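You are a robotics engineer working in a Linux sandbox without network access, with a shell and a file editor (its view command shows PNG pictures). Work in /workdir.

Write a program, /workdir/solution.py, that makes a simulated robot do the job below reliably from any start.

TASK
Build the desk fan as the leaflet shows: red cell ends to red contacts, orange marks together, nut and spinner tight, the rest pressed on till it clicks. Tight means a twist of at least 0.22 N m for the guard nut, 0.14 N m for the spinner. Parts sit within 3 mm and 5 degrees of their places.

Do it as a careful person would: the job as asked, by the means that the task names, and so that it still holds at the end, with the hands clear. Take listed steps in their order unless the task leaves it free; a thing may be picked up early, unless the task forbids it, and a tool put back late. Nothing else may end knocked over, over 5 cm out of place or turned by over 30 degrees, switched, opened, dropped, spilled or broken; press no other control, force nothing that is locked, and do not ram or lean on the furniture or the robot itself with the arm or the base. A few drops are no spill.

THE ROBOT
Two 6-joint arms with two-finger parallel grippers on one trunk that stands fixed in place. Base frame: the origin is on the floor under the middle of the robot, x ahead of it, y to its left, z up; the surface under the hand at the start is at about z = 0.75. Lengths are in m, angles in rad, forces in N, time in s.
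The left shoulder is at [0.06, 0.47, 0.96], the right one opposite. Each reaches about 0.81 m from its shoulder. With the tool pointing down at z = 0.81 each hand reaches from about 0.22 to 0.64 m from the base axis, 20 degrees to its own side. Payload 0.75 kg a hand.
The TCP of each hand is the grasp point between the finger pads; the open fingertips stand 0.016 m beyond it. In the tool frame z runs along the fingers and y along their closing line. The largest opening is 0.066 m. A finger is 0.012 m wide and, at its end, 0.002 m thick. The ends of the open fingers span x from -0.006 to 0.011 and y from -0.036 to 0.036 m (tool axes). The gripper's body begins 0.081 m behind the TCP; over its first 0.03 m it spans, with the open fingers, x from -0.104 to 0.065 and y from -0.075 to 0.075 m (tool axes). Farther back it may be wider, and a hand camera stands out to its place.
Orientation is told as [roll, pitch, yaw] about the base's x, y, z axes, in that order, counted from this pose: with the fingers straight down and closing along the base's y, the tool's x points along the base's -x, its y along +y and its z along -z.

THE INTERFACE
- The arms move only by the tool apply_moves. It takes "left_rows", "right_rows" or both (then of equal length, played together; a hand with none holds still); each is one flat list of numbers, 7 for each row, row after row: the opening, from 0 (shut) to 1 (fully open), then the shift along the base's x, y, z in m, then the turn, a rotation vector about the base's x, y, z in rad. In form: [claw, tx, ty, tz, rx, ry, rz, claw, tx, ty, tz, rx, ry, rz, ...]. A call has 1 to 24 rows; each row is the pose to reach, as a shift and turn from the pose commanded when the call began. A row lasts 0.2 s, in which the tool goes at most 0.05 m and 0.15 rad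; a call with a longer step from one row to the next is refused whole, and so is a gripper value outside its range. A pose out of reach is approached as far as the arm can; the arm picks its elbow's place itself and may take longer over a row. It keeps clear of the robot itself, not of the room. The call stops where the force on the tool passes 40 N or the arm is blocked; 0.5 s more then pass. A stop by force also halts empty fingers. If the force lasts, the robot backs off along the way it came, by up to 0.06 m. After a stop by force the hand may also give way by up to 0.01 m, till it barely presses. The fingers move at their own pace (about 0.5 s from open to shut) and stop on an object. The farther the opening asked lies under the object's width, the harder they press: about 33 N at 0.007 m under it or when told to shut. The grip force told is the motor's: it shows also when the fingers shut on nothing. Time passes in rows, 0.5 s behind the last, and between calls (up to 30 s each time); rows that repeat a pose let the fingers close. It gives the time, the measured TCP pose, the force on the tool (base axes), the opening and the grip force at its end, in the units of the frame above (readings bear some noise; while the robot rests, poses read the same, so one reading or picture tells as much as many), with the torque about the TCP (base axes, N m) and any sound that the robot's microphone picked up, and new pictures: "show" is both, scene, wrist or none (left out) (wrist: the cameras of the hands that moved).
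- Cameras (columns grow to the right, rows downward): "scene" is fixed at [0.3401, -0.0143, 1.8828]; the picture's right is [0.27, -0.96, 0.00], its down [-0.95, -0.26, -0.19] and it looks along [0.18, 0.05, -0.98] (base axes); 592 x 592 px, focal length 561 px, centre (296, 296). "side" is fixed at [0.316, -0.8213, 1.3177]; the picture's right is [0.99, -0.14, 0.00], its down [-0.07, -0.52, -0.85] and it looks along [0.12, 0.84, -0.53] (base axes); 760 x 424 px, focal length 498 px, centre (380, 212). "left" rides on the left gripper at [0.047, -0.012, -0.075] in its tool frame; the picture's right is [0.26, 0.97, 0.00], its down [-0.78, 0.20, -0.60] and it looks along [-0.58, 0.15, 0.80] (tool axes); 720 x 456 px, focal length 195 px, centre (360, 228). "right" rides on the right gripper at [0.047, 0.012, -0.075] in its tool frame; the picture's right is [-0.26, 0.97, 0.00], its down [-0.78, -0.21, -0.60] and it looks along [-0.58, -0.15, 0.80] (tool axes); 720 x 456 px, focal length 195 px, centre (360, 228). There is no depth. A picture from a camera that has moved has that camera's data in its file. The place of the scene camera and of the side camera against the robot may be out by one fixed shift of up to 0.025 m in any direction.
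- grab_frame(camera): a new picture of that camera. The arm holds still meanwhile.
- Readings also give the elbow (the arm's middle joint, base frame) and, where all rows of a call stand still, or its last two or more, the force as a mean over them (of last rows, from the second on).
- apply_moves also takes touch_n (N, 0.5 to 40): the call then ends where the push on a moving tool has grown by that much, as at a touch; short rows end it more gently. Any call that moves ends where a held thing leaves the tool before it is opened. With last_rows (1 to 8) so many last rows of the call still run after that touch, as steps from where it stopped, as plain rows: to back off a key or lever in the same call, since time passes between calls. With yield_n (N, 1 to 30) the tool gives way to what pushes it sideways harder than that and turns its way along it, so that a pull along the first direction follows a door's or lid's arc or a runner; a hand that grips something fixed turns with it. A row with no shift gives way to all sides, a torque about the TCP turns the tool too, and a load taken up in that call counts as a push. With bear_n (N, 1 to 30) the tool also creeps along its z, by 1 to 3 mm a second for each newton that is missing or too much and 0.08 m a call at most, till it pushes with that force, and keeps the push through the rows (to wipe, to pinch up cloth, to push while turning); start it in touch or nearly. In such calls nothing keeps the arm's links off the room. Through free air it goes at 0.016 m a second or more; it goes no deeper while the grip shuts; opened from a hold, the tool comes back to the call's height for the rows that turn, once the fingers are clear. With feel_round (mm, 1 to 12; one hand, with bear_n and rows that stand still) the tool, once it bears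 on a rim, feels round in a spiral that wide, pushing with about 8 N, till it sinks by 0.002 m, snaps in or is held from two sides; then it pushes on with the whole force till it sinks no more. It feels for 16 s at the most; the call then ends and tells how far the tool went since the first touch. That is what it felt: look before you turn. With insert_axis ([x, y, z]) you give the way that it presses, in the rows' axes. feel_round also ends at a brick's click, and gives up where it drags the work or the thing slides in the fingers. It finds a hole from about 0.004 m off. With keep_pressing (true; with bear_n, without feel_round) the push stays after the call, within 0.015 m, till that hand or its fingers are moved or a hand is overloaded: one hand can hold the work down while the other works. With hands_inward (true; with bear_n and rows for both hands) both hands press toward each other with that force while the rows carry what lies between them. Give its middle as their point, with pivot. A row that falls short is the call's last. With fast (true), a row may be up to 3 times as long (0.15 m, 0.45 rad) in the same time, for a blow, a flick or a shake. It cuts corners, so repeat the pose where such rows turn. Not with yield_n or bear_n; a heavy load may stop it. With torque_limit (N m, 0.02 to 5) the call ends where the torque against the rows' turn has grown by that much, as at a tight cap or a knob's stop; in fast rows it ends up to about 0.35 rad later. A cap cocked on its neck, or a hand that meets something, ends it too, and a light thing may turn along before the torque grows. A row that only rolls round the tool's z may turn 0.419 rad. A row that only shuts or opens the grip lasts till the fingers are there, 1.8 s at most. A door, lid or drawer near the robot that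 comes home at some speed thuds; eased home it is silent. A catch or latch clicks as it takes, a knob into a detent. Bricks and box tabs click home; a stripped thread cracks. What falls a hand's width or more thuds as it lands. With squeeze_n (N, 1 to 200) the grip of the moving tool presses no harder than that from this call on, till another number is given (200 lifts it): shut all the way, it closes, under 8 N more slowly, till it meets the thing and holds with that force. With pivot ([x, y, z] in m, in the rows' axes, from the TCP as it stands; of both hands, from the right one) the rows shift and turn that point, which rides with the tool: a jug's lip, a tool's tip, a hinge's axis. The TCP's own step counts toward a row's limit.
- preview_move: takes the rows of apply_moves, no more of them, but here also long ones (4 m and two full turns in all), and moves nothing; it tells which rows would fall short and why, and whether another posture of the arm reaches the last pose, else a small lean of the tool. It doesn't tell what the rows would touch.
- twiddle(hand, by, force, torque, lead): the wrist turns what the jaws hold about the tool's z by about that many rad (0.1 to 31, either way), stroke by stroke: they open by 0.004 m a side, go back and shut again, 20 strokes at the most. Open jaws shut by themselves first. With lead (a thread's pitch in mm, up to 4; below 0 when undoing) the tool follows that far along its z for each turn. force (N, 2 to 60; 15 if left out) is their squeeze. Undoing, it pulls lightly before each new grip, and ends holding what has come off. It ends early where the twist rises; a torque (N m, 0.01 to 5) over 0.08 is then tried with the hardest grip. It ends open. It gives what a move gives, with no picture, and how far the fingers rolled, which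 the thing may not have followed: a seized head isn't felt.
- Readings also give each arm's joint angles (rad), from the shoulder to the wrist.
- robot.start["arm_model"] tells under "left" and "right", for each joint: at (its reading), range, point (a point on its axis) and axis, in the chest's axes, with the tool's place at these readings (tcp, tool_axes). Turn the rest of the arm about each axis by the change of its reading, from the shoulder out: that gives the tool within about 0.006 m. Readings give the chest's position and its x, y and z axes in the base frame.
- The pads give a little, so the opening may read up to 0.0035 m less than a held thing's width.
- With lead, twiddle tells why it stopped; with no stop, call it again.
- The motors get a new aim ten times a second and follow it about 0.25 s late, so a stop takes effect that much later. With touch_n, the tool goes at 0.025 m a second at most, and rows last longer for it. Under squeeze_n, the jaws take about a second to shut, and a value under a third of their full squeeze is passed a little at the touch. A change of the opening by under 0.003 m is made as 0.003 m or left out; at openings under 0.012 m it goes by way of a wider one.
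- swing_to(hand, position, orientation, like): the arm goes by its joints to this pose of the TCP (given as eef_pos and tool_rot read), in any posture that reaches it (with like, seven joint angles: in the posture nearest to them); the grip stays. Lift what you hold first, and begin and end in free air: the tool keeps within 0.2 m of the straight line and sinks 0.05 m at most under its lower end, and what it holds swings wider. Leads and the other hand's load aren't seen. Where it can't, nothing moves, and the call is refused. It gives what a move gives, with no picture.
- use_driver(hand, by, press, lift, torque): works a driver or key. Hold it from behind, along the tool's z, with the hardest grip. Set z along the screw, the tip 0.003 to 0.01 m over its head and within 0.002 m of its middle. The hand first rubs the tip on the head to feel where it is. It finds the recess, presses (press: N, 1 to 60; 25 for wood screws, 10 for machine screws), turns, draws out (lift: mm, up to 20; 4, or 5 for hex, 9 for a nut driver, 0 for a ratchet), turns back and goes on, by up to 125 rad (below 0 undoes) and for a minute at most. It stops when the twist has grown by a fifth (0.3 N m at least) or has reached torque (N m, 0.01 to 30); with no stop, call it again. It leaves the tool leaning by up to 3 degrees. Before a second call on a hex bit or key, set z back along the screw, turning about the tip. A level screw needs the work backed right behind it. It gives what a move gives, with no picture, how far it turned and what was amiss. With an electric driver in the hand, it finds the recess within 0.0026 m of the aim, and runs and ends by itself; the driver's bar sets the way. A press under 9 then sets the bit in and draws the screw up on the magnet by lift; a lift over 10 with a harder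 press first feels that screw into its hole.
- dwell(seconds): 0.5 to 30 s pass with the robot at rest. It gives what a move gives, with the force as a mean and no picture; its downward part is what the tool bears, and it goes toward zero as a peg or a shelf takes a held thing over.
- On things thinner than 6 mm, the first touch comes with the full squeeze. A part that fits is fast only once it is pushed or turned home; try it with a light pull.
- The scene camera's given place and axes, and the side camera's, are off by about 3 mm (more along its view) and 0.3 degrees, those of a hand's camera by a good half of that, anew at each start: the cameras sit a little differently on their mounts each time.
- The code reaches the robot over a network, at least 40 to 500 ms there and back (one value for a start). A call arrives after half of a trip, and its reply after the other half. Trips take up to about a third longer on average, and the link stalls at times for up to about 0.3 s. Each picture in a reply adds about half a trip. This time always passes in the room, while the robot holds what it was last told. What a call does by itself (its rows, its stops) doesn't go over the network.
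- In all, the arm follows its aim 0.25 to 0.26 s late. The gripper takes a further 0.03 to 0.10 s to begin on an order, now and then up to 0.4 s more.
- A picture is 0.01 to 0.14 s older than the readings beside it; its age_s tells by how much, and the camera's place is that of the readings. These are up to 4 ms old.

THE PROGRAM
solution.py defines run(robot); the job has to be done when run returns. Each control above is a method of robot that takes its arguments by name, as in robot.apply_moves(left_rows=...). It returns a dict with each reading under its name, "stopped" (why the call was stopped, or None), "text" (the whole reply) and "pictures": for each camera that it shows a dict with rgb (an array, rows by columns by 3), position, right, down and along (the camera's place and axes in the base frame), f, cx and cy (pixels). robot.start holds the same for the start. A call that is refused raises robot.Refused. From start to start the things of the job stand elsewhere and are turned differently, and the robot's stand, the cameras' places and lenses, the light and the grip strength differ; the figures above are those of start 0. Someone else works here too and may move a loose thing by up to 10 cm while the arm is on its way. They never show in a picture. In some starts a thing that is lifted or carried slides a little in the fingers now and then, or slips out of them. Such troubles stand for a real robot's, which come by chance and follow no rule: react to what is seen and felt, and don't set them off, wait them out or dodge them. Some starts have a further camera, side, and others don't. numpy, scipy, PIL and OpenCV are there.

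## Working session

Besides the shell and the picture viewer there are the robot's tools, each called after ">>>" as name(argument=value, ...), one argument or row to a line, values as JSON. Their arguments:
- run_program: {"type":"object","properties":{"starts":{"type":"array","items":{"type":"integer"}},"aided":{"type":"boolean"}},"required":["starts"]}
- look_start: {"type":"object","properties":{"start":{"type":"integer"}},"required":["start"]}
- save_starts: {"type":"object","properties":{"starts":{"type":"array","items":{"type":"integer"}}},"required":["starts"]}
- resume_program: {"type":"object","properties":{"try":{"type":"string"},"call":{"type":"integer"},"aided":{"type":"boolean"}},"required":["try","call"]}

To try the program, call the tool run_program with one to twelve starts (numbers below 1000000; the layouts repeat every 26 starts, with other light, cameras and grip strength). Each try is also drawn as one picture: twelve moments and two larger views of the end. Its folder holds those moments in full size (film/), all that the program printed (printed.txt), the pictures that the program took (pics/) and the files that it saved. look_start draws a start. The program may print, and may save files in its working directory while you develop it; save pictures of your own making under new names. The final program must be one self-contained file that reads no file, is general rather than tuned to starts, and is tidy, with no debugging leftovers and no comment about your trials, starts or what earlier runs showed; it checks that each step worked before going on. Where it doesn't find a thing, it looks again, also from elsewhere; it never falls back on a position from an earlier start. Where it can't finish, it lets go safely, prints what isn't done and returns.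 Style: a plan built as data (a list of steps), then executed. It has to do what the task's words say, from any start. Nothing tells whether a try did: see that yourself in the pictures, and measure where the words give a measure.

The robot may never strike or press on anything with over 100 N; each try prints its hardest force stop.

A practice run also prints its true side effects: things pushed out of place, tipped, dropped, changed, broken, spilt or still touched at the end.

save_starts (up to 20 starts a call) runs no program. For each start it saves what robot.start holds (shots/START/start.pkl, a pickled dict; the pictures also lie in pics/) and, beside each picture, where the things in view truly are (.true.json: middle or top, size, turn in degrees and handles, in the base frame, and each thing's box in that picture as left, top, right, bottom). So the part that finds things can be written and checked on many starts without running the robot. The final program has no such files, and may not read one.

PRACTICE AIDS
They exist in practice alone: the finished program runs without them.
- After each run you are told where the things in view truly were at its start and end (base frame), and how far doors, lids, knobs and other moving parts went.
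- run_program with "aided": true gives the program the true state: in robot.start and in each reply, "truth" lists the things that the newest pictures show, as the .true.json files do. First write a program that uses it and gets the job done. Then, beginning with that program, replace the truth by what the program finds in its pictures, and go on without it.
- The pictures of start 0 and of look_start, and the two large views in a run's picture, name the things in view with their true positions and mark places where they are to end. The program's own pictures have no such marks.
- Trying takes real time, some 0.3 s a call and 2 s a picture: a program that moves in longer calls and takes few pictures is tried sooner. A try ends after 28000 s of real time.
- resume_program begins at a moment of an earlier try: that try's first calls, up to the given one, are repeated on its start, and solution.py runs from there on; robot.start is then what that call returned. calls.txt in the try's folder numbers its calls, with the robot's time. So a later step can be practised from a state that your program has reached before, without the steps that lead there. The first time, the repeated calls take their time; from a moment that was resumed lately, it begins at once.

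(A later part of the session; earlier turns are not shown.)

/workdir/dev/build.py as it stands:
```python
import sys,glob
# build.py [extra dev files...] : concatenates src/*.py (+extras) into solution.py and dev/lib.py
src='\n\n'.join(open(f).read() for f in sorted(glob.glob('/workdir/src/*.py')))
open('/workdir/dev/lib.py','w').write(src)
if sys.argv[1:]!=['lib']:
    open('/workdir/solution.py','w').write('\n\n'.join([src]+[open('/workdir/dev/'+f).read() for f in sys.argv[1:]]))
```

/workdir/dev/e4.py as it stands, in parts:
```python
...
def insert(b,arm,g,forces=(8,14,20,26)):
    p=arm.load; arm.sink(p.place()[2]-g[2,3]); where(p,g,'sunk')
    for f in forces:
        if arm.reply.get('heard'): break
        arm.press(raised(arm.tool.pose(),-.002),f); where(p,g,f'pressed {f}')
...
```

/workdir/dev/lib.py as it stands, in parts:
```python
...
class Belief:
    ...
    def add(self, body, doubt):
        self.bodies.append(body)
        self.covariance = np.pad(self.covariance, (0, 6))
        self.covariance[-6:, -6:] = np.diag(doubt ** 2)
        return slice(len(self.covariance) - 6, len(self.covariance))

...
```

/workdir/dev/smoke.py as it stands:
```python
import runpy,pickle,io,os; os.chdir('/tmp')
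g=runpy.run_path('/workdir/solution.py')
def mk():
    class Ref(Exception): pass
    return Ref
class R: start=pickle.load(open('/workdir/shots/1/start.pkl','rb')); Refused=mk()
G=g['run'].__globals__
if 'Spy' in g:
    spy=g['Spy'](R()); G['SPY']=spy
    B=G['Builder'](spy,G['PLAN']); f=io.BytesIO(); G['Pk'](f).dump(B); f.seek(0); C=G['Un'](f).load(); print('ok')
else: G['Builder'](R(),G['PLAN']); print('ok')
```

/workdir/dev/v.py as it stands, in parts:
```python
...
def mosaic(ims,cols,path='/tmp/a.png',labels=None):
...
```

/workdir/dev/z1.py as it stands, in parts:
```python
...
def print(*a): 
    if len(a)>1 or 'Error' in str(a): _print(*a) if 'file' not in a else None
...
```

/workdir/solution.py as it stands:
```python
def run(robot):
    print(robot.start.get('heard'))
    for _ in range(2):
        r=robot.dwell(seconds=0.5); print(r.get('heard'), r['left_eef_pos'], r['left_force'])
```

```bash
cd /workdir && cat src/b_shapes.py
```

```text
# ---------------------------------------------------------------- shapes of the parts

@dataclass(frozen=True)
class Grip:
    """Where the fingertips go on a part, in mm.

    width: between them; low: their height on the part if they come from its top;
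    high: the same if they come from its foot; aside: how far off its axis, for a rim.
    """
    width: float
    low: float
    high: float = 0.0
    aside: float = 0.0

    def holds(self, tilts, depth=5):
        """Poses of the tool in the part's frame, all round it, at these tilts (degrees) from its axis."""
        frames, rolls = [], spins(180 if max(tilts) > 90 else 360)
        for tilt in tilts:
            height = np.interp(tilt, [0, 50, 130, 180], [self.low, self.low + 3.5, self.high - 3.5, self.high])
            for aside in {self.aside, -self.aside}:
                tips = np.array([depth * np.sin(tilt * DEG), aside, height]) * MM
                frames.extend(pose(tips, (0, np.pi - tilt * DEG, 0)) @ rolls @ inverse(FINGERTIPS))
        return (spins(10)[:, None] @ np.array(frames)).reshape(-1, 4, 4)


class Shape:
    """A part as a solid of revolution about z. Measures are given in mm.

    profile: corners (r, z) of its section; rings: circles (r, z) that show as
    edges; walls: cylinders (r, from z, to z) whose outlines show; lines: further
    edges, as polylines; lumps: balls (x, y, z, r) that stand out of the section;
    paint: its main colour; marks: places (x, y, z, colour) that tell it from others;
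    sign: points on a patch of the first mark's colour that tells which way round it is;
    period: after how many degrees of turning it looks the same again.
    """

    MARGIN = 60

    def __init__(self, profile, rings, grip, walls=(), lines=(), lumps=(), paint="pale", marks=(), sign=(), period=1):
        self.paint, self.marks, self.period, self.grip = paint, marks, period, grip
        self.sign = np.reshape(sign, (-1, 3)) * MM
        self.profile = np.array(profile, float) * MM
        self.rings = np.reshape(rings, (-1, 2)) * MM
        self.walls = np.reshape(walls, (-1, 3)) * MM
        self.bars = np.reshape([pair for line in lines for pair in zip(line, line[1:])], (-1, 2, 3)) * MM
        self.lumps = np.reshape(lumps, (-1, 4)) * MM
        self.radius, self.top = self.profile.max(0)
        self.foot = self.profile[:, 1].min()
        self.small = self.radius < 30 * MM
        self.extent = length(self.profile).max()
        corners = np.round((self.profile - [0, self.foot]) / MM).astype(np.int32) + [0, self.MARGIN]
        air = np.ones(tuple(corners.max(0)[::-1] + self.MARGIN), np.uint8)
        cv2.fillPoly(air, [corners], 0)
        self.gaps = cv2.distanceTransform(air, cv2.DIST_L2, 5) * MM
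        self.cloud = np.vstack([circle(r, z, 8 + int(r / (3 * MM))) for r, z in self.profile])
        z, r = np.nonzero(air == 0)
        random = np.random.default_rng(0)
        some, angle = random.choice(len(r), 150, p=r / r.sum()), random.uniform(0, 2 * np.pi, 150)
        r, z = r[some] * MM, (z[some] - self.MARGIN) * MM + self.foot
        self.filling = np.c_[r * np.cos(angle), r * np.sin(angle), z]
        self.middle = z.mean()

    def resting(self, x, y, tilt=0.0, direction=0.0):
        """The part's pose on the table, with its middle over (x, y) and its axis tilted toward the direction."""
        height = np.max(self.profile @ [np.sin(tilt), -np.cos(tilt)]) + self.middle * np.cos(tilt)
        return pose((x, y, TABLE + height), direction * UP) @ about_y(tilt) @ along_z(-self.middle)

    def gap(self, points):
        """How far points are from the part, up to MARGIN."""
        row = np.clip((points[..., 2] - self.foot) / MM + self.MARGIN + 0.5, 0, self.gaps.shape[0] - 1)
        column = np.minimum(np.hypot(points[..., 0], points[..., 1]) / MM + 0.5, self.gaps.shape[1] - 1)
        gap = self.gaps[row.astype(int), column.astype(int)]
        for lump in self.lumps:
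            gap = np.minimum(gap, length(points - lump[:3]) - lump[3])
        return gap

    def hides(self, points, eye):
        """Which of the points lie behind the part as seen from the eye."""
        distance = length(eye - points)[:, None]
        ray = (eye - points) / distance
        (r0, z0), (r1, z1) = self.profile.T, np.roll(self.profile, -1, 0).T
        rise = np.where(abs(z1 - z0) < 1e-6, 1e-6, z1 - z0)
        slope = (r1 - r0) / rise
        radius, growth = r0 + slope * (points[:, 2:] - z0), slope * ray[:, 2:]
        a = (ray[:, :2] ** 2).sum(1, keepdims=True) - growth ** 2
        b = (points[:, :2] * ray[:, :2]).sum(1, keepdims=True) - radius * growth
        c = (points[:, :2] ** 2).sum(1, keepdims=True) - radius ** 2
        square = b * b - a * c
        hidden = np.zeros(len(points), bool)
        for sign in (-1, 1):
            way = (sign * np.sqrt(np.maximum(square, 0)) - b) / (a + 1e-18)
            share = (points[:, 2:] + way * ray[:, 2:] - z0) / rise
            hidden |= ((square > 0) & (way > 0.4 * MM) & (way < distance) & (share >= 0) & (share <= 1)).any(1)
        return hidden

    def edges(self, eye, pitch):
        """Points about `pitch` apart on the edges that the eye sees, and the edges' directions."""
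        points, directions = [], []
        for r, z in self.rings:
            points.append(circle(r, z, int(np.clip(2 * np.pi * r / pitch, 12, 120))))
            directions.append(np.cross(UP, points[-1]))
        aside = length(eye[:2])
        for r, low, high in self.walls:
            if aside < 1.1 * r:
                continue
            count = int(max(1, (high - low) / pitch * aside / length(eye - low * UP)))
            heights = low + (high - low) * (np.arange(count) + 0.5) / count
            for angle in heading(eye) + np.array([-1, 1]) * np.arccos(r / aside):
                points.append(np.outer(heights, UP) + [r * np.cos(angle), r * np.sin(angle), 0])
                directions.append(np.tile(UP, (count, 1)))
        for start, end in self.bars:
            count = int(max(1, length(end - start) / pitch))
            points.append(start + np.outer((np.arange(count) + 0.5) / count, end - start))
            directions.append(np.tile(end - start, (count, 1)))
        points, directions = np.vstack(points), np.vstack(directions)
        seen = ~self.hides(points, eye)
        return points[seen], directions[seen]


def rectangle(x0, x1, y0, y1, z):
    return [(x0, y0, z), (x1, y0, z), (x1, y1, z), (x0, y1, z), (x0, y0, z)]


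def hoop(radius, z, x, y):
    return circle(radius, z, 16, x, y)[[*range(16), 0]]


BLADE = np.array([(20.7, -7.3, 4.1), (36.1, -13.8, 3.2), (47.8, -16.4, 2.6), (56, -13.8, 2.9), (62.7, -6.1, 4),
                  (65.9, 9.3, 6.6), (60.9, 26.9, 10.1), (52.4, 35.4, 12.8), (46, 34.5, 14.1), (34.8, 18.8, 13.7),
                  (26, 11.1, 13)])

BASE = Shape(
    [(0, 0), (68, 0), (70, 2), (70, 26), (68, 26), (67, 25), (67, 5), (16, 5), (16, 24), (13, 24), (12, 23),
     (12, 5), (0, 5)],
    rings=[(70, 26), (67, 25), (67, 5), (16, 5), (16, 24), (12, 23), (70, 2)],
    walls=[(70, 2, 26), (16, 5, 24)],
    lines=[rectangle(23.5, 58.5, -17.3, 17.3, 7), hoop(11, 17, -42, 0)],
    lumps=[(x, y, 16, 6) for x in (-35, 35) for y in (-43, 43)],
    paint="blue", marks=[(-35, -38, 20, "red"), (-35, 38, 20, "red"), (0, -71.5, 25, "red"), (-42, 0, 17, "pale"),
                         (50, -10, 7, "green"), (32, 10, 7, "green")],
    period=360, grip=Grip(3, 9, 16, 68.5))
CELL = Shape(
    [(0, -32.5), (9, -32.5), (9, 32.5), (0, 32.5)],
    rings=[(9, -32.5), (9, -23.6), (9, 32.5)], walls=[(9, -32.5, 32.5)],
    paint="lime", marks=[(-7, 0, -28, "red"), (-7, 0, 28, "lime")], sign=circle(9.1, -28, 24),
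    grip=Grip(18, -3.5, 3.5))
LID = Shape(
    [(14, 0), (66, 0), (66, 6), (70, 6), (70, 10), (21, 10), (21, 26), (15.5, 26), (14, 24.4)],
    rings=[(70, 10), (70, 6), (14, 24.4), (21, 26), (21, 10)],
    lines=[[(-7, -69, 10.5), (-7, -60, 10.5), (7, -60, 10.5), (7, -69, 10.5)]],
    lumps=[(46, 0, 16, 4)],
    marks=[(-3, -66, 10.5, "orange"), (3, -66, 10.5, "orange")],
    sign=[(x, y, 10.5) for x in range(-6, 7, 2) for y in (-67, -64, -61)],
    period=360, grip=Grip(42, 13, 20))
WHEEL = Shape(
    [(0, 0), (10.7, 0), (10.7, 16), (10.2, 18), (0, 18)],
    rings=[(10.7, 0), (10.2, 18), (3.5, 0)], walls=[(10.7, 0, 16)],
    paint="blue", grip=Grip(21.6, 4, 14))
COLUMN = Shape(
    [(0, 0), (10.5, 0), (12, 1.8), (12, 21), (14.2, 21), (14.2, 73), (13, 74), (9, 74), (9, 84.6), (7.5, 86), (0, 86)],
    rings=[(14.2, 73), (9, 84.6), (12, 1.8), (9, 74), (14.2, 21), (14.2, 60), (14.2, 56.4)],
    walls=[(12, 2, 20), (14.2, 21, 73), (9, 74, 84)],
    paint="blue", marks=[(0, 0, 83, "pale")], grip=Grip(28.4, 47, 45))
POD = Shape(
    [(0, 0), (22, 0), (27, 8), (27, 44), (12, 44), (12, 61), (10, 63.5), (4, 63.5), (4, 99), (2, 101), (0, 101)],
    rings=[(9.5, 0), (22, 0), (27, 44), (12, 44), (27, 8), (12, 61), (4, 99)],
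    walls=[(27, 8, 44), (12, 44, 61), (4, 64, 99)],
    paint="blue", marks=[(x, y, 58, "pale") for x in (-5, 5) for y in (-5, 5)], grip=Grip(54, 22, 30))
GUARD = Shape(
    [(12.2, 0), (58, 0), (75, 22), (75, 44), (73, 44), (72, 43), (72, 22), (57, 3), (12.2, 3)],
    rings=[(75, 44), (72, 43), (72, 22), (75, 22), (12.2, 3), (28, 3)], walls=[(75, 22, 44)],
    marks=[(0, 0, 2, "green")], grip=Grip(3, 26, 33, 73.5))
NUT = Shape(
    [(12.2, 0), (19.5, 0), (19.5, 16), (12.2, 16)],
    rings=[(12.2, 0), (19.5, 0), (19.5, 16), (12.2, 16)], walls=[(19.5, 0, 16)],
    grip=Grip(39, 4, 12))
PROPELLER = Shape(
    [(4, 0), (66, 1), (66, 2), (18, 2), (18, 23), (4, 23)],
    rings=[(18, 23), (4, 23)],
    lines=[moved(about_z(72 * DEG * k), BLADE) for k in range(5)],
    paint="any", period=72, grip=Grip(36, 14.5, 21))
SPINNER = Shape(
    [(0, 0), (13.7, 0), (13.7, 12.6), (12, 16), (0, 16)],
    rings=[(13.7, 0), (13.7, 12.6), (12, 16), (4.3, 0)], walls=[(13.7, 0, 12.6)],
    grip=Grip(27.4, 3.5, 11.5))
DOME = Shape(
    [(69, 0), (70, 0), (71.5, 2), (71.5, 6.5), (75, 6.5), (75, 14.2), (69, 14.2), (22, 30), (22, 42), (13, 42),
     (12, 41), (12, 34.5), (0, 34.5), (0, 28), (22, 28), (69, 12)],
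    rings=[(75, 6.5), (75, 14.2), (69, 14.2), (22, 42), (12, 41), (12, 34.5), (71.5, 2), (22, 30)],
    walls=[(75, 6.5, 14.2)],
    marks=[(0, 0, 38, "pale")], grip=Grip(44, 32.5, 39))
CAP = Shape(
    [(0, 0), (10.5, 0), (12, 1.5), (12, 7.5), (17, 7.5), (17, 15.3), (14, 18), (0, 18)],
    rings=[(12, 1.5), (17, 7.5), (17, 15.3), (14, 18)], walls=[(17, 7.5, 15.3)],
    paint="blue", grip=Grip(34, 8.5, 14.5))

FINGERTIPS = pose((2 * MM, 0, 16 * MM))

# One finger in the tool frame, with y counted from the face of its pad: the edges that
# locate a hand's camera, and the convex pieces that cover the finger in its pictures.
FINGER_EDGES = np.array([[(5.61, 0.14, 16.4), (-1.14, -0.01, 16.0)], [(-2.46, 0.23, 14.63), (-24.12, 6.17, -46.61)],
                         [(7.87, 2.6, 16.17), (15.84, 18.16, -21.94)], [(10.61, 6.26, -43.9), (17.89, 7.17, -51.58)],
                         [(13.3, 7.81, -55.52), (4.39, 7.48, -55.66)]]) * MM
FINGER_PIECES = [np.array(piece) * MM for piece in (
    [(7, 0, 17), (7.5, 2.6, 17), (-2.7, 0, 17), (-2.7, 2.6, 17), (-29.5, 7.5, -52), (17, 20, -27), (18.3, 8, -58)],
    [(15, 19, -20), (18.8, 6.5, -39), (25, 8, -50), (24, 30, -42), (27, 32, -52), (18.3, 9, -60), (22, 32, -62)],
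    [(-29.5, 7.5, -52), (18.3, 8, -58), (20, 32, -62), (18, 12, -78), (-30, 12, -80), (18, 34, -78)])]
RAIL = np.array([(x, y, z) for x in (-40, 22) for y in (-80, 80) for z in (-74, -84)]) * MM


def box_points(xs, ys, zs, pitch):
    """Points on the faces of a box whose ranges are given in mm."""
    grid = np.stack(np.meshgrid(*(np.linspace(a, b, 2 + int((b - a) / pitch)) for a, b in (xs, ys, zs))), -1)
    grid = grid.reshape(-1, 3)
    return grid[((grid == grid.min(0)) | (grid == grid.max(0))).any(1)] * MM


FINGER_CLOUD = np.array([(x, y, 16 - back) for back in (0, 5, 10, 17, 25, 35, 45, 57, 70, 85)
                         for x in (-3 - 0.36 * back, 2 - 0.08 * back, 7.5 + 0.22 * back)
                         for y in (0.09 * back, 2.5 + 0.41 * back)]) * MM
HAND_BOXES = [((-60, 35), (-78, 78), (-125, -73)), ((-130, 68), (-40, 40), (-125, -73))]
HAND_CORNERS = np.vstack([box_points(*box, np.inf) for box in HAND_BOXES])
WRIST_CLOUD = box_points((-45, 45), (-45, 45), (-240, -150), 30)
HAND_CLOUD = np.vstack([*(box_points(*box, 15) for box in HAND_BOXES), WRIST_CLOUD])


def gripper_cloud(opening):
    finger = FINGER_CLOUD + [0, opening / 2, 0]
    return np.vstack([finger, finger * [1, -1, 1], HAND_CLOUD])
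```

```bash
cd /workdir && python dev/build.py && python dev/smoke.py && wc -l solution.py && awk 'length>120{print FILENAME": "FNR": "length}' solution.py; python - <<'E'
import ast,re,collections
s=open('solution.py').read(); t=ast.parse(s)
words=collections.Counter(re.findall(r'\w+',s))
names=set()
for n in ast.walk(t):
    if isinstance(n,(ast.FunctionDef,ast.ClassDef)): names.add(n.name)
    elif isinstance(n,ast.Name) and isinstance(n.ctx,ast.Store): names.add(n.id)
    elif isinstance(n,ast.Attribute) and isinstance(n.ctx,ast.Store): names.add(n.attr)
    elif isinstance(n,ast.arg): names.add(n.arg)
    elif isinstance(n,ast.alias): names.add(n.asname or n.name)
loads={n.id for n in ast.walk(t) if isinstance(n,ast.Name) and isinstance(n.ctx,ast.Load)}|{n.attr for n in ast.walk(t) if isinstance(n,ast.Attribute) and isinstance(n.ctx,ast.Load)}
print('never read:',sorted(names-loads))
E
grep -n -i "truth\|open(\|pickle\|imwrite\|debug\|todo" solution.py; ls runs | sed 's/.*start//' | sort -n | uniq | tail -3
```

```text
ok
2184 solution.py
never read: ['_', 'run']
219
220
221
```

>>> run_program(
  starts=[222,223,224,225,226,227,228,229,230,231,232,233],
)

```text
start 222: the program ran to its end; ended at 946 s after 610 calls; force stops 0; side effects: none; picture: runs/059_start222/film.png
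truly, at the start (base frame, m): desk fan base middle [0.443, -0.045, 0.763], turned 180.0 degrees; deep guard middle [0.548, 0.12, 0.772], turned -88.0 degrees; propeller middle [0.526, -0.462, 0.761], turned -82.0 degrees; battery cell middle [0.317, 0.111, 0.759], turned -9.0 degrees; battery cell middle [0.426, 0.296, 0.759], turned 62.0 degrees; base lid middle [0.627, 0.338, 0.763], turned -6.0 degrees; speed wheel middle [0.392, 0.37, 0.759], turned -155.0 degrees; column middle [0.596, 0.003, 0.793], turned 101.0 degrees; motor pod middle [0.289, -0.071, 0.8], turned -27.0 degrees; guard nut middle [0.571, -0.101, 0.758], turned 57.0 degrees; spinner middle [0.374, -0.179, 0.758], turned -54.0 degrees; domed guard middle [0.546, -0.24, 0.771], turned -92.0 degrees; hub cap middle [0.488, 0.434, 0.759], turned -157.0 degrees; cell rest middle [0.413, 0.09, 0.754], turned -90.0 degrees; cell rest middle [0.413, 0.195, 0.754], turned -90.0 degrees; desk fan leaflet middle [0.781, -0.019, 0.883], turned -85.0 degrees
truly, at the end (base frame, m): desk fan base middle [0.297, -0.031, 0.763], turned -94.0 degrees; deep guard middle [0.298, -0.031, 0.895], turned -150.0 degrees; propeller middle [0.3, -0.029, 0.907], turned -27.0 degrees; battery cell middle [0.337, -0.034, 0.764], turned -94.0 degrees; battery cell middle [0.261, -0.029, 0.764], turned -94.0 degrees; base lid middle [0.297, -0.031, 0.783], turned -93.0 degrees; speed wheel middle [0.296, -0.077, 0.79], turned 149.0 degrees; column middle [0.299, -0.031, 0.798], turned -15.0 degrees; motor pod middle [0.299, -0.031, 0.88], turned -32.0 degrees; guard nut middle [0.299, -0.031, 0.884], turned 37.0 degrees; spinner middle [0.299, -0.031, 0.928], turned -28.0 degrees; domed guard middle [0.298, -0.031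, 0.933], turned -63.0 degrees; hub cap middle [0.298, -0.031, 0.956], turned 146.0 degrees; cell rest middle [0.413, 0.195, 0.754], turned -90.0 degrees
The fan is built.

start 223: the program ran to its end; ended at 908 s after 616 calls; force stops 0; side effects: none; picture: runs/059_start223/film.png
truly, at the start (base frame, m): desk fan base middle [0.564, -0.05, 0.763], turned -88.0 degrees; deep guard middle [0.634, 0.119, 0.772], turned -93.0 degrees; propeller middle [0.698, -0.42, 0.761], turned 137.0 degrees; battery cell middle [0.315, 0.272, 0.759], turned -34.0 degrees; battery cell middle [0.57, 0.45, 0.759], turned 179.0 degrees; base lid middle [0.626, 0.293, 0.763], turned -84.0 degrees; speed wheel middle [0.436, 0.066, 0.759], turned 159.0 degrees; column middle [0.387, -0.452, 0.793], turned -35.0 degrees; motor pod middle [0.436, -0.034, 0.8], turned 26.0 degrees; guard nut middle [0.401, -0.164, 0.758], turned -84.0 degrees; spinner middle [0.405, -0.248, 0.758], turned -119.0 degrees; domed guard middle [0.624, -0.23, 0.771], turned -83.0 degrees; hub cap middle [0.409, 0.294, 0.759], turned -25.0 degrees; cell rest middle [0.513, 0.195, 0.754], turned -90.0 degrees; cell rest middle [0.513, 0.09, 0.754], turned -90.0 degrees
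truly, at the end (base frame, m): desk fan base middle [0.326, -0.055, 0.763], turned 159.0 degrees; deep guard middle [0.325, -0.056, 0.895], turned -48.0 degrees; propeller middle [0.325, -0.059, 0.907], turned -174.0 degrees; battery cell middle [0.339, -0.02, 0.764], turned 159.0 degrees; battery cell middle [0.312, -0.091, 0.764], turned 159.0 degrees; base lid middle [0.326, -0.055, 0.783], turned 159.0 degrees; speed wheel middle [0.282, -0.04, 0.79], turned 33.0 degrees; column middle [0.325, -0.056, 0.798], turned -28.0 degrees; motor pod middle [0.325, -0.056, 0.88], turned -3.0 degrees; guard nut middle [0.325, -0.056, 0.884], turned -125.0 degrees; spinner middle [0.325, -0.056, 0.928], turned -110.0 degrees; domed guard middle [0.325, -0.056, 0.933], turned -46.0 degrees; hub cap middle [0.325, -0.056, 0.956], turned 12.0 degrees
The fan is built.

start 224: the program ran to its end; ended at 922 s after 631 calls; force stops 0; side effects: none; picture: runs/059_start224/film.png
truly, at the start (base frame, m): desk fan base middle [0.538, -0.053, 0.763], turned -92.0 degrees; deep guard middle [0.582, 0.132, 0.772], turned -97.0 degrees; propeller middle [0.635, -0.441, 0.761], turned 20.0 degrees; battery cell middle [0.447, 0.119, 0.763], turned 30.0 degrees; battery cell middle [0.366, -0.015, 0.759], turned -158.0 degrees; base lid middle [0.702, 0.322, 0.763], turned -177.0 degrees; speed wheel middle [0.293, 0.094, 0.759], turned -79.0 degrees; column middle [0.409, -0.206, 0.793], turned -69.0 degrees; motor pod middle [0.381, -0.097, 0.8], turned 142.0 degrees; guard nut middle [0.498, -0.395, 0.758], turned 158.0 degrees; spinner middle [0.328, -0.343, 0.758], turned -157.0 degrees; domed guard middle [0.571, -0.221, 0.771], turned -95.0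 degrees; hub cap middle [0.462, 0.286, 0.759], turned -123.0 degrees; cell rest middle [0.463, 0.09, 0.754], turned -90.0 degrees; cell rest middle [0.463, 0.195, 0.754], turned -90.0 degrees
truly, at the end (base frame, m): desk fan base middle [0.301, -0.048, 0.763], turned 112.0 degrees; deep guard middle [0.299, -0.049, 0.895], turned 164.0 degrees; propeller middle [0.297, -0.047, 0.907], turned 62.0 degrees; battery cell middle [0.264, -0.063, 0.764], turned 112.0 degrees; battery cell middle [0.335, -0.035, 0.764], turned 112.0 degrees; base lid middle [0.301, -0.048, 0.783], turned 112.0 degrees; speed wheel middle [0.282, -0.006, 0.79], turned -114.0 degrees; column middle [0.299, -0.049, 0.798], turned -74.0 degrees; motor pod middle [0.299, -0.049, 0.88], turned 134.0 degrees; guard nut middle [0.299, -0.049, 0.884], turned 177.0 degrees; spinner middle [0.299, -0.049, 0.928], turned -143.0 degrees; domed guard middle [0.299, -0.049, 0.933], turned -70.0 degrees; hub cap middle [0.299, -0.049, 0.957], turned -168.0 degrees
The fan is built.

start 225: the program ran to its end; ended at 1163 s after 642 calls; force stops 0; side effects: none; picture: runs/059_start225/film.png
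truly, at the start (base frame, m): desk fan base middle [0.527, 0.052, 0.763], turned -92.0 degrees; deep guard middle [0.6, 0.217, 0.772], turned -89.0 degrees; propeller middle [0.745, -0.349, 0.761], turned -139.0 degrees; battery cell middle [0.321, 0.246, 0.759], turned 179.0 degrees; battery cell middle [0.405, 0.154, 0.759], turned 87.0 degrees; base lid middle [0.587, 0.427, 0.763], turned 65.0 degrees; speed wheel middle [0.377, -0.033, 0.759], turned -78.0 degrees; column middle [0.451, -0.142, 0.793], turned -83.0 degrees; motor pod middle [0.391, -0.231, 0.8], turned -52.0 degrees; guard nut middle [0.423, -0.409, 0.758], turned 41.0 degrees; spinner middle [0.591, -0.397, 0.758], turned 42.0 degrees; domed guard middle [0.589, -0.142, 0.771], turned -101.0 degrees; hub cap middle [0.332, 0.416, 0.759], turned 11.0 degrees; cell rest middle [0.463, 0.19, 0.754], turned -90.0 degrees; cell rest middle [0.463, 0.295, 0.754], turned -90.0 degrees
truly, at the end (base frame, m): desk fan base middle [0.304, -0.051, 0.763], turned 85.0 degrees; deep guard middle [0.303, -0.051, 0.895], turned -172.0 degrees; propeller middle [0.304, -0.052, 0.907], turned -129.0 degrees; battery cell middle [0.265, -0.047, 0.764], turned 85.0 degrees; battery cell middle [0.34, -0.054, 0.764], turned 85.0 degrees; base lid middle [0.304, -0.051, 0.783], turned 85.0 degrees; speed wheel middle [0.306, -0.005, 0.79], turned -143.0 degrees; column middle [0.303, -0.051, 0.798], turned -136.0 degrees; motor pod middle [0.303, -0.051, 0.88], turned -105.0 degrees; guard nut middle [0.303, -0.051, 0.884], turned -32.0 degrees; spinner middle [0.303, -0.051, 0.928], turned 47.0 degrees; domed guard middle [0.303, -0.051, 0.933], turned -78.0 degrees; hub cap middle [0.303, -0.051, 0.956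], turned 21.0 degrees
guard nut: the guard nut is not where it was
The fan is built.

start 226: the program ran to its end; ended at 925 s after 589 calls; force stops 0; side effects: none; picture: runs/059_start226/film.png
truly, at the start (base frame, m): desk fan base middle [0.528, -0.05, 0.763], turned -91.0 degrees; deep guard middle [0.639, 0.123, 0.772], turned -90.0 degrees; propeller middle [0.682, -0.38, 0.761], turned 2.0 degrees; battery cell middle [0.546, 0.297, 0.759], turned 100.0 degrees; battery cell middle [0.413, 0.066, 0.759], turned -13.0 degrees; base lid middle [0.698, 0.317, 0.763], turned -126.0 degrees; speed wheel middle [0.4, 0.137, 0.759], turned -54.0 degrees; column middle [0.495, -0.215, 0.793], turned -106.0 degrees; motor pod middle [0.517, -0.402, 0.8], turned 67.0 degrees; guard nut middle [0.351, -0.359, 0.758], turned -163.0 degrees; spinner middle [0.578, -0.488, 0.758], turned 22.0 degrees; domed guard middle [0.648, -0.215, 0.771], turned -90.0 degrees; hub cap middle [0.55, 0.39, 0.759], turned -103.0 degrees; cell rest middle [0.513, 0.09, 0.754], turned -90.0 degrees; cell rest middle [0.513, 0.195, 0.754], turned -90.0 degrees
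truly, at the end (base frame, m): desk fan base middle [0.317, -0.037, 0.763], turned 178.0 degrees; deep guard middle [0.317, -0.038, 0.895], turned -123.0 degrees; propeller middle [0.315, -0.036, 0.907], turned 52.0 degrees; battery cell middle [0.315, -0.076, 0.764], turned 178.0 degrees; battery cell middle [0.318, 0.0, 0.764], turned 177.0 degrees; base lid middle [0.317, -0.037, 0.783], turned 178.0 degrees; speed wheel middle [0.271, -0.036, 0.79], turned -179.0 degrees; column middle [0.316, -0.038, 0.798], turned -92.0 degrees; motor pod middle [0.316, -0.038, 0.88], turned 104.0 degrees; guard nut middle [0.316, -0.038, 0.884], turned -150.0 degrees; spinner middle [0.316, -0.038, 0.928], turned 70.0 degrees; domed guard middle [0.317, -0.038, 0.933], turned -58.0 degrees; hub cap middle [0.317, -0.038, 0.957], turned -165.0 degrees
The fan is built.

start 227: the program ran to its end; ended at 1016 s after 677 calls; force stops 0; side effects: none; picture: runs/059_start227/film.png
truly, at the start (base frame, m): desk fan base middle [0.343, 0.048, 0.763], turned -71.0 degrees; deep guard middle [0.622, 0.261, 0.772], turned -92.0 degrees; propeller middle [0.756, -0.305, 0.761], turned -134.0 degrees; battery cell middle [0.655, 0.109, 0.759], turned 140.0 degrees; battery cell middle [0.382, 0.3, 0.759], turned -175.0 degrees; base lid middle [0.522, 0.524, 0.763], turned -16.0 degrees; speed wheel middle [0.3, 0.387, 0.759], turned 133.0 degrees; column middle [0.44, -0.19, 0.793], turned 177.0 degrees; motor pod middle [0.613, -0.164, 0.8], turned 113.0 degrees; guard nut middle [0.523, -0.247, 0.758], turned -169.0 degrees; spinner middle [0.315, -0.103, 0.758], turned -19.0 degrees; domed guard middle [0.561, -0.016, 0.771], turned -6.0 degrees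; hub cap middle [0.485, 0.115, 0.759], turned 171.0 degrees; cell rest middle [0.463, 0.24, 0.754], turned -90.0 degrees; cell rest middle [0.463, 0.345, 0.754], turned -90.0 degrees
truly, at the end (base frame, m): desk fan base middle [0.291, -0.014, 0.763], turned -1.0 degrees; deep guard middle [0.291, -0.012, 0.895], turned 144.0 degrees; propeller middle [0.294, -0.013, 0.907], turned -98.0 degrees; battery cell middle [0.291, -0.05, 0.764], turned -1.0 degrees; battery cell middle [0.292, 0.026, 0.764], turned 0.0 degrees; base lid middle [0.291, -0.014, 0.783], turned 0.0 degrees; speed wheel middle [0.337, -0.013, 0.79], turned 58.0 degrees; column middle [0.291, -0.012, 0.798], turned 154.0 degrees; motor pod middle [0.291, -0.012, 0.88], turned 38.0 degrees; guard nut middle [0.291, -0.012, 0.884], turned 175.0 degrees; spinner middle [0.291, -0.012, 0.928], turned -58.0 degrees; domed guard middle [0.291, -0.012, 0.933], turned 17.0 degrees; hub cap middle [0.291, -0.012, 0.956], turned 144.0 degrees
base: the spinner is not where it was
motor pod: the motor pod lies askew
The fan is built.

start 228: the program ran to its end; ended at 973 s after 650 calls; force stops 0; side effects: none; picture: runs/059_start228/film.png
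truly, at the start (base frame, m): desk fan base middle [0.506, -0.053, 0.763], turned -90.0 degrees; deep guard middle [0.627, 0.132, 0.772], turned -99.0 degrees; propeller middle [0.612, -0.506, 0.761], turned -50.0 degrees; battery cell middle [0.318, -0.159, 0.759], turned 138.0 degrees; battery cell middle [0.311, 0.285, 0.759], turned 138.0 degrees; base lid middle [0.543, 0.35, 0.763], turned -12.0 degrees; speed wheel middle [0.325, 0.183, 0.759], turned -160.0 degrees; column middle [0.445, -0.29, 0.793], turned -130.0 degrees; motor pod middle [0.685, -0.337, 0.8], turned -101.0 degrees; guard nut middle [0.296, -0.366, 0.758], turned -145.0 degrees; spinner middle [0.43, -0.396, 0.758], turned -125.0 degrees; domed guard middle [0.598, -0.215, 0.771], turned -90.0 degrees; hub cap middle [0.415, 0.274, 0.759], turned 156.0 degrees; cell rest middle [0.463, 0.09, 0.754], turned -90.0 degrees; cell rest middle [0.463, 0.195, 0.754], turned -90.0 degrees
truly, at the end (base frame, m): desk fan base middle [0.299, -0.069, 0.763], turned -42.0 degrees; deep guard middle [0.3, -0.069, 0.895], turned -140.0 degrees; propeller middle [0.301, -0.066, 0.907], turned -17.0 degrees; battery cell middle [0.274, -0.097, 0.764], turned -41.0 degrees; battery cell middle [0.325, -0.04, 0.764], turned -42.0 degrees; base lid middle [0.299, -0.069, 0.783], turned -41.0 degrees; speed wheel middle [0.334, -0.099, 0.79], turned 118.0 degrees; column middle [0.299, -0.068, 0.798], turned -160.0 degrees; motor pod middle [0.299, -0.068, 0.88], turned -119.0 degrees; guard nut middle [0.299, -0.068, 0.884], turned 179.0 degrees; spinner middle [0.299, -0.068, 0.928], turned -105.0 degrees; domed guard middle [0.3, -0.069, 0.933], turned -59.0 degrees; hub cap middle [0.3, -0.069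, 0.956], turned -167.0 degrees
first cell: the first cell is not where it was
first cell: the fingers missed the first cell
first cell: the fingers missed the first cell
The fan is built.

start 229: the program ran to its end; ended at 916 s after 640 calls; force stops 0; side effects: none; picture: runs/059_start229/film.png
truly, at the start (base frame, m): desk fan base middle [0.528, 0.001, 0.763], turned -88.0 degrees; deep guard middle [0.582, 0.189, 0.772], turned -100.0 degrees; propeller middle [0.63, -0.396, 0.761], turned 103.0 degrees; battery cell middle [0.31, 0.141, 0.759], turned 105.0 degrees; battery cell middle [0.374, -0.024, 0.759], turned 124.0 degrees; base lid middle [0.729, 0.4, 0.763], turned -10.0 degrees; speed wheel middle [0.35, 0.236, 0.759], turned 23.0 degrees; column middle [0.39, -0.176, 0.793], turned 69.0 degrees; motor pod middle [0.288, -0.373, 0.8], turned -65.0 degrees; guard nut middle [0.499, -0.27, 0.758], turned -172.0 degrees; spinner middle [0.434, -0.387, 0.758], turned 180.0 degrees; domed guard middle [0.622, -0.17, 0.771], turned -87.0 degrees; hub cap middle [0.503, 0.354, 0.759], turned -59.0 degrees; cell rest middle [0.463, 0.245, 0.754], turned -90.0 degrees; cell rest middle [0.463, 0.14, 0.754], turned -90.0 degrees
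truly, at the end (base frame, m): desk fan base middle [0.307, -0.067, 0.763], turned 158.0 degrees; deep guard middle [0.306, -0.067, 0.895], turned -100.0 degrees; propeller middle [0.304, -0.069, 0.907], turned 130.0 degrees; battery cell middle [0.32, -0.033, 0.764], turned 157.0 degrees; battery cell middle [0.292, -0.103, 0.764], turned 158.0 degrees; base lid middle [0.307, -0.067, 0.783], turned 159.0 degrees; speed wheel middle [0.263, -0.051, 0.79], turned -41.0 degrees; column middle [0.306, -0.068, 0.798], turned 42.0 degrees; motor pod middle [0.306, -0.068, 0.88], turned -79.0 degrees; guard nut middle [0.306, -0.068, 0.884], turned 167.0 degrees; spinner middle [0.306, -0.068, 0.928], turned -160.0 degrees; domed guard middle [0.306, -0.067, 0.933], turned -52.0 degrees; hub cap middle [0.306, -0.067, 0.956], turned -162.0 degrees
The fan is built.

start 230: the program ran to its end; ended at 1049 s after 693 calls; force stops 0; side effects: none; picture: runs/059_start230/film.png
truly, at the start (base frame, m): desk fan base middle [0.58, -0.045, 0.763], turned -92.0 degrees; deep guard middle [0.664, 0.192, 0.772], turned 85.0 degrees; propeller middle [0.741, -0.377, 0.761], turned 2.0 degrees; battery cell middle [0.415, 0.018, 0.759], turned -140.0 degrees; battery cell middle [0.294, 0.173, 0.759], turned -162.0 degrees; base lid middle [0.666, 0.396, 0.763], turned -88.0 degrees; speed wheel middle [0.406, 0.107, 0.759], turned 83.0 degrees; column middle [0.735, -0.12, 0.793], turned 50.0 degrees; motor pod middle [0.425, -0.196, 0.8], turned -151.0 degrees; guard nut middle [0.544, -0.427, 0.758], turned -46.0 degrees; spinner middle [0.428, -0.478, 0.758], turned -63.0 degrees; domed guard middle [0.556, -0.23, 0.771], turned 180.0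 degrees; hub cap middle [0.493, 0.436, 0.759], turned 135.0 degrees; cell rest middle [0.513, 0.195, 0.754], turned -90.0 degrees; cell rest middle [0.513, 0.09, 0.754], turned -90.0 degrees
truly, at the end (base frame, m): desk fan base middle [0.294, -0.061, 0.763], turned -92.0 degrees; deep guard middle [0.296, -0.061, 0.895], turned -29.0 degrees; propeller middle [0.295, -0.059, 0.907], turned 19.0 degrees; battery cell middle [0.257, -0.06, 0.764], turned -92.0 degrees; battery cell middle [0.333, -0.062, 0.764], turned -92.0 degrees; base lid middle [0.294, -0.061, 0.783], turned -92.0 degrees; speed wheel middle [0.294, -0.107, 0.79], turned 8.0 degrees; column middle [0.295, -0.061, 0.798], turned 126.0 degrees; motor pod middle [0.295, -0.061, 0.88], turned -170.0 degrees; guard nut middle [0.295, -0.061, 0.884], turned -61.0 degrees; spinner middle [0.295, -0.061, 0.928], turned -36.0 degrees; domed guard middle [0.296, -0.061, 0.933], turned -152.0 degrees; hub cap middle [0.296, -0.061, 0.956], turned 61.0 degrees
base: the first cell is not where it was
base: the base sits badly in the fingers
lid: the lid sits badly in the fingers
The fan is built.

start 231: the program ran to its end; ended at 1047 s after 643 calls; force stops 0; side effects: none; picture: runs/059_start231/film.png
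truly, at the start (base frame, m): desk fan base middle [0.486, -0.058, 0.763], turned -93.0 degrees; deep guard middle [0.586, 0.123, 0.772], turned -90.0 degrees; propeller middle [0.629, -0.502, 0.761], turned -129.0 degrees; battery cell middle [0.497, 0.341, 0.759], turned -24.0 degrees; battery cell middle [0.304, 0.15, 0.759], turned 70.0 degrees; base lid middle [0.739, 0.321, 0.763], turned -34.0 degrees; speed wheel middle [0.392, 0.217, 0.759], turned 16.0 degrees; column middle [0.329, -0.01, 0.793], turned 87.0 degrees; motor pod middle [0.375, -0.471, 0.8], turned 172.0 degrees; guard nut middle [0.358, -0.142, 0.758], turned 92.0 degrees; spinner middle [0.452, -0.244, 0.758], turned -142.0 degrees; domed guard middle [0.582, -0.284, 0.771], turned 83.0 degrees; hub cap middle [0.361, 0.384, 0.759], turned 102.0 degrees; cell rest middle [0.463, 0.195, 0.754], turned -90.0 degrees; cell rest middle [0.463, 0.09, 0.754], turned -90.0 degrees
truly, at the end (base frame, m): desk fan base middle [0.299, -0.066, 0.763], turned 133.0 degrees; deep guard middle [0.298, -0.067, 0.895], turned -136.0 degrees; propeller middle [0.301, -0.067, 0.907], turned -91.0 degrees; battery cell middle [0.27, -0.092, 0.764], turned 132.0 degrees; battery cell middle [0.326, -0.041, 0.764], turned 132.0 degrees; base lid middle [0.299, -0.066, 0.783], turned 134.0 degrees; speed wheel middle [0.266, -0.034, 0.79], turned -82.0 degrees; column middle [0.298, -0.067, 0.798], turned 21.0 degrees; motor pod middle [0.298, -0.067, 0.88], turned 165.0 degrees; guard nut middle [0.298, -0.067, 0.884], turned 18.0 degrees; spinner middle [0.298, -0.067, 0.928], turned -136.0 degrees; domed guard middle [0.298, -0.067, 0.933], turned 123.0 degrees; hub cap middle [0.298, -0.067, 0.956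], turned -13.0 degrees
The fan is built.

start 232: the program ran to its end; ended at 1089 s after 619 calls; force stops 0; side effects: none; picture: runs/059_start232/film.png
truly, at the start (base frame, m): desk fan base middle [0.464, -0.05, 0.763], turned -90.0 degrees; deep guard middle [0.545, 0.115, 0.772], turned -90.0 degrees; propeller middle [0.636, -0.406, 0.761], turned 97.0 degrees; battery cell middle [0.289, 0.067, 0.759], turned -170.0 degrees; battery cell middle [0.328, -0.128, 0.759], turned -40.0 degrees; base lid middle [0.554, 0.359, 0.763], turned 19.0 degrees; speed wheel middle [0.292, 0.344, 0.759], turned 29.0 degrees; column middle [0.424, -0.418, 0.793], turned -81.0 degrees; motor pod middle [0.378, -0.238, 0.8], turned 15.0 degrees; guard nut middle [0.479, -0.331, 0.758], turned 93.0 degrees; spinner middle [0.471, -0.515, 0.758], turned 168.0 degrees; domed guard middle [0.597, -0.225, 0.771], turned -85.0 degrees; hub cap middle [0.478, 0.227, 0.759], turned 143.0 degrees; cell rest middle [0.413, 0.09, 0.754], turned -90.0 degrees; cell rest middle [0.413, 0.195, 0.754], turned -90.0 degrees
truly, at the end (base frame, m): desk fan base middle [0.303, -0.023, 0.763], turned -16.0 degrees; deep guard middle [0.303, -0.022, 0.895], turned -108.0 degrees; propeller middle [0.301, -0.024, 0.907], turned 149.0 degrees; battery cell middle [0.314, 0.014, 0.764], turned -16.0 degrees; battery cell middle [0.292, -0.058, 0.764], turned -17.0 degrees; base lid middle [0.303, -0.023, 0.783], turned -17.0 degrees; speed wheel middle [0.347, -0.035, 0.79], turned -14.0 degrees; column middle [0.303, -0.022, 0.798], turned -45.0 degrees; motor pod middle [0.303, -0.022, 0.88], turned 25.0 degrees; guard nut middle [0.303, -0.022, 0.884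], turned 103.0 degrees; spinner middle [0.303, -0.022, 0.928], turned -130.0 degrees; domed guard middle [0.303, -0.022, 0.933], turned -46.0 degrees; hub cap middle [0.303, -0.022, 0.956], turned 106.0 degrees; cell rest middle [0.413, 0.195, 0.754], turned -90.0 degrees
The fan is built.

start 233: the program ran to its end; ended at 907 s after 605 calls; force stops 1, the hardest at 40 N; side effects: none; picture: runs/059_start233/film.png
truly, at the start (base frame, m): desk fan base middle [0.517, 0.049, 0.763], turned -89.0 degrees; deep guard middle [0.578, 0.211, 0.772], turned -90.0 degrees; propeller middle [0.67, -0.353, 0.761], turned -30.0 degrees; battery cell middle [0.318, 0.218, 0.759], turned -15.0 degrees; battery cell middle [0.431, 0.427, 0.759], turned -32.0 degrees; base lid middle [0.593, 0.387, 0.763], turned -80.0 degrees; speed wheel middle [0.505, 0.529, 0.759], turned 129.0 degrees; column middle [0.363, 0.038, 0.793], turned 80.0 degrees; motor pod middle [0.352, 0.147, 0.8], turned 107.0 degrees; guard nut middle [0.38, -0.165, 0.758], turned -151.0 degrees; spinner middle [0.42, -0.31, 0.758], turned 174.0 degrees; domed guard middle [0.627, -0.151, 0.771], turned -100.0 degrees; hub cap middle [0.397, 0.337, 0.759], turned -53.0 degrees; cell rest middle [0.463, 0.19, 0.754], turned -90.0 degrees; cell rest middle [0.463, 0.295, 0.754], turned -90.0 degrees
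truly, at the end (base frame, m): desk fan base middle [0.303, -0.032, 0.763], turned -108.0 degrees; deep guard middle [0.305, -0.032, 0.895], turned -144.0 degrees; propeller middle [0.304, -0.03, 0.907], turned 15.0 degrees; battery cell middle [0.341, -0.044, 0.764], turned -108.0 degrees; battery cell middle [0.268, -0.021, 0.764], turned -108.0 degrees; base lid middle [0.303, -0.032, 0.783], turned -107.0 degrees; speed wheel middle [0.291, -0.076, 0.79], turned 30.0 degrees; column middle [0.304, -0.032, 0.798], turned 49.0 degrees; motor pod middle [0.304, -0.032, 0.88], turned 61.0 degrees; guard nut middle [0.304, -0.032, 0.884], turned -165.0 degrees; spinner middle [0.304, -0.032, 0.928], turned -146.0 degrees; domed guard middle [0.305, -0.032, 0.933], turned -74.0 degrees; hub cap middle [0.305, -0.032, 0.956], turned -90.0 degrees
The fan is built.
```

View /workdir/runs/059_start228/film.png

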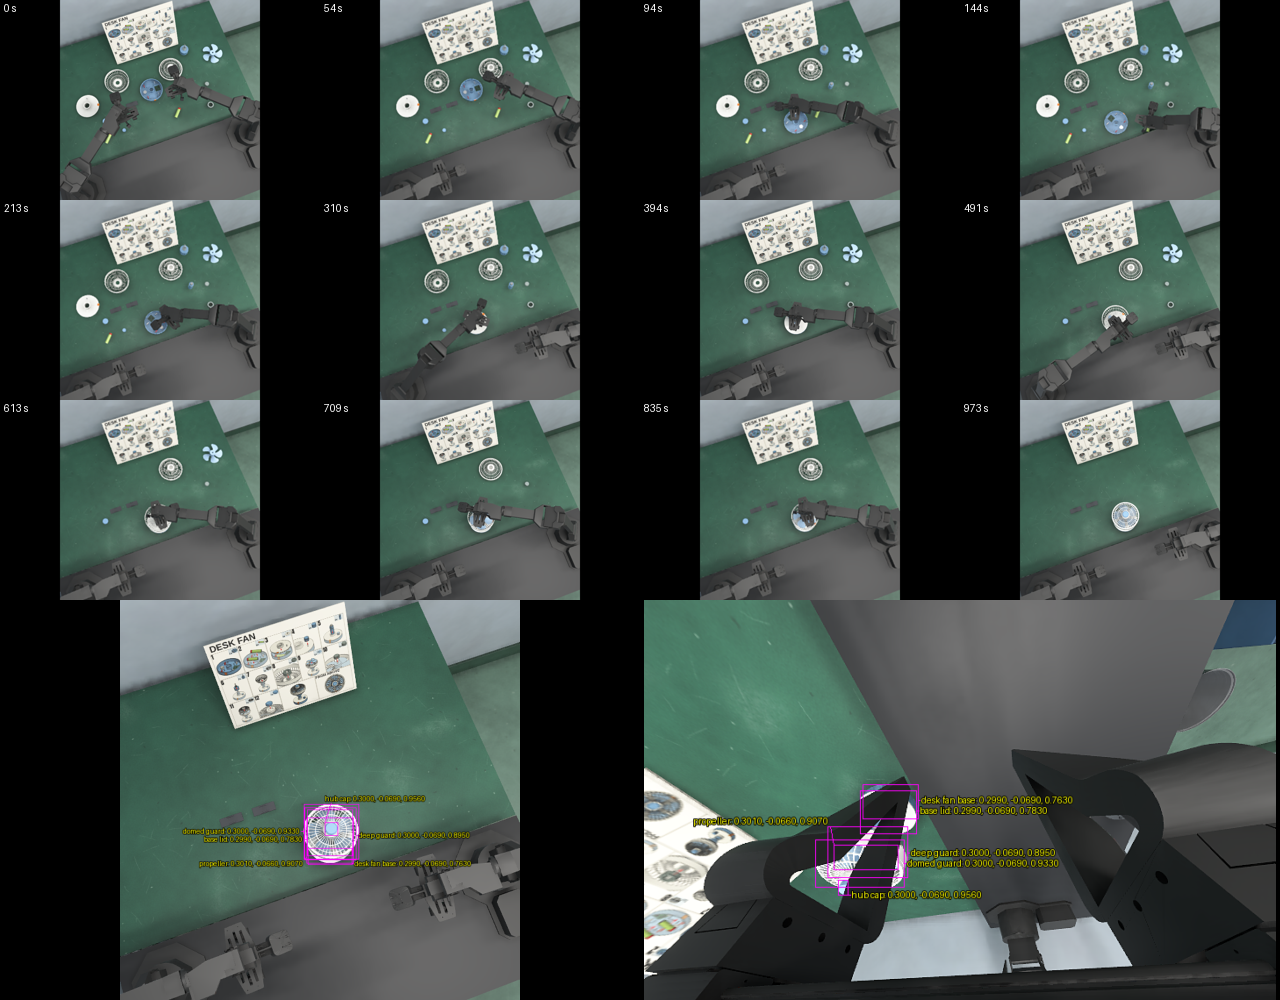

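```bash
cd /workdir && cp solution.py dev/final_059.py; ls runs/059_start228/pics | grep png | sed -n 18,50p | tr '\n' ' '; sed -n 60,150p runs/059_start228/calls.txt | awk '{printf "%s:%s ",$1,substr($4,1,1)}'; cat dev/v.py
```

```text
050_right.png 053_right.png 064_right.png 065_scene.png 067_right.png 075_scene.png 078_right.png 081_right.png 099_scene.png 101_right.png 104_right.png 129_scene.png 133_right.png 141_right.png 145_right.png 152_right.png 160_right.png 161_scene.png 167_left.png 175_left.png 178_left.png 185_left.png 193_left.png 194_scene.png 196_left.png 204_left.png 208_left.png 210_left.png 219_left.png 227_left.png 228_scene.png 230_left.png 238_left.png 60:g 61:a 62:g 63:a 64:g 65:a 66:s 67:s 68:a 69:a 70:a 71:a 72:a 73:a 74:a 75:a 76:a 77:g 78:a 79:g 80:a 81:g 82:a 83:s 84:s 85:a 86:s 87:s 88:a 89:s 90:s 91:a 92:a 93:a 94:a 95:a 96:a 97:a 98:a 99:g 100:a 101:a 102:g 103:a 104:s 105:s 106:s 107:s 108:a 109:a 110:g 111:a 112:a 113:g 114:s 115:s 116:s 117:s 118:s 119:a 120:g 121:a 122:a 123:a 124:a 125:a 126:a 127:g 128:g 129:a 130:a 131:a 132:a 133:g 134:a 135:s 136:s 137:s 138:s 139:a 140:a 141:g 142:a 143:g 144:s 145:s 146:s 147:s 148:s 149:a 150:g import pickle,numpy as np,cv2,glob,sys
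from PIL import Image
def rd(n): return sorted(glob.glob(f'/workdir/runs/{int(n):03d}_*' if not isinstance(n,tuple) else f'/workdir/runs/{n[0]:03d}_*start{n[1]}'))[0]
def load(n): return pickle.load(open(rd(n)+'/log.pkl','rb'))
def pics(n):
    out=[]
    for i,(name,k,r) in enumerate(load(n)):
        if name=='start': continue
        for c,p in (r.get('pictures') or {}).items(): out.append((i,k.get('tag',''),c,p,r))
    return out
def mosaic(ims,cols,path='/tmp/a.png',labels=None):
    h=max(i.shape[0] for i in ims); w=max(i.shape[1] for i in ims)
    rows=(len(ims)+cols-1)//cols
    M=np.zeros((h*rows,w*cols,3),np.uint8)
    for j,im in enumerate(ims):
        if im.ndim==2: im=np.dstack([im]*3)
        im=np.ascontiguousarray(im.astype(np.uint8))
        if labels: cv2.putText(im,str(labels[j]),(3,14),0,0.5,(255,255,0),1)
        M[h*(j//cols):h*(j//cols)+im.shape[0],w*(j%cols):w*(j%cols)+im.shape[1]]=im
    Image.fromarray(M).save(path)
def up(im,s): return cv2.resize(np.ascontiguousarray(im),None,fx=s,fy=s,interpolation=cv2.INTER_CUBIC)
```

```bash
cd /workdir && python - <<'E'
import sys; sys.path.insert(0,'dev')
from v import *
ns='064_right 067_right 078_right 081_right 101_right 104_right'.split()
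import glob
print([f.split('/')[-1] for f in sorted(glob.glob('runs/059_start228/pics/*.png'))][20:34])
ims=[np.array(Image.open(f'runs/059_start228/pics/{n}.png').convert('RGB'))[::-1,::-1][60:,120:600] for n in ns]
mosaic(ims,3,labels=ns)
E
```

```text
['065_scene.png', '067_right.png', '075_scene.png', '078_right.png', '081_right.png', '099_scene.png', '101_right.png', '104_right.png', '129_scene.png', '133_right.png', '141_right.png', '145_right.png', '152_right.png', '160_right.png']
```

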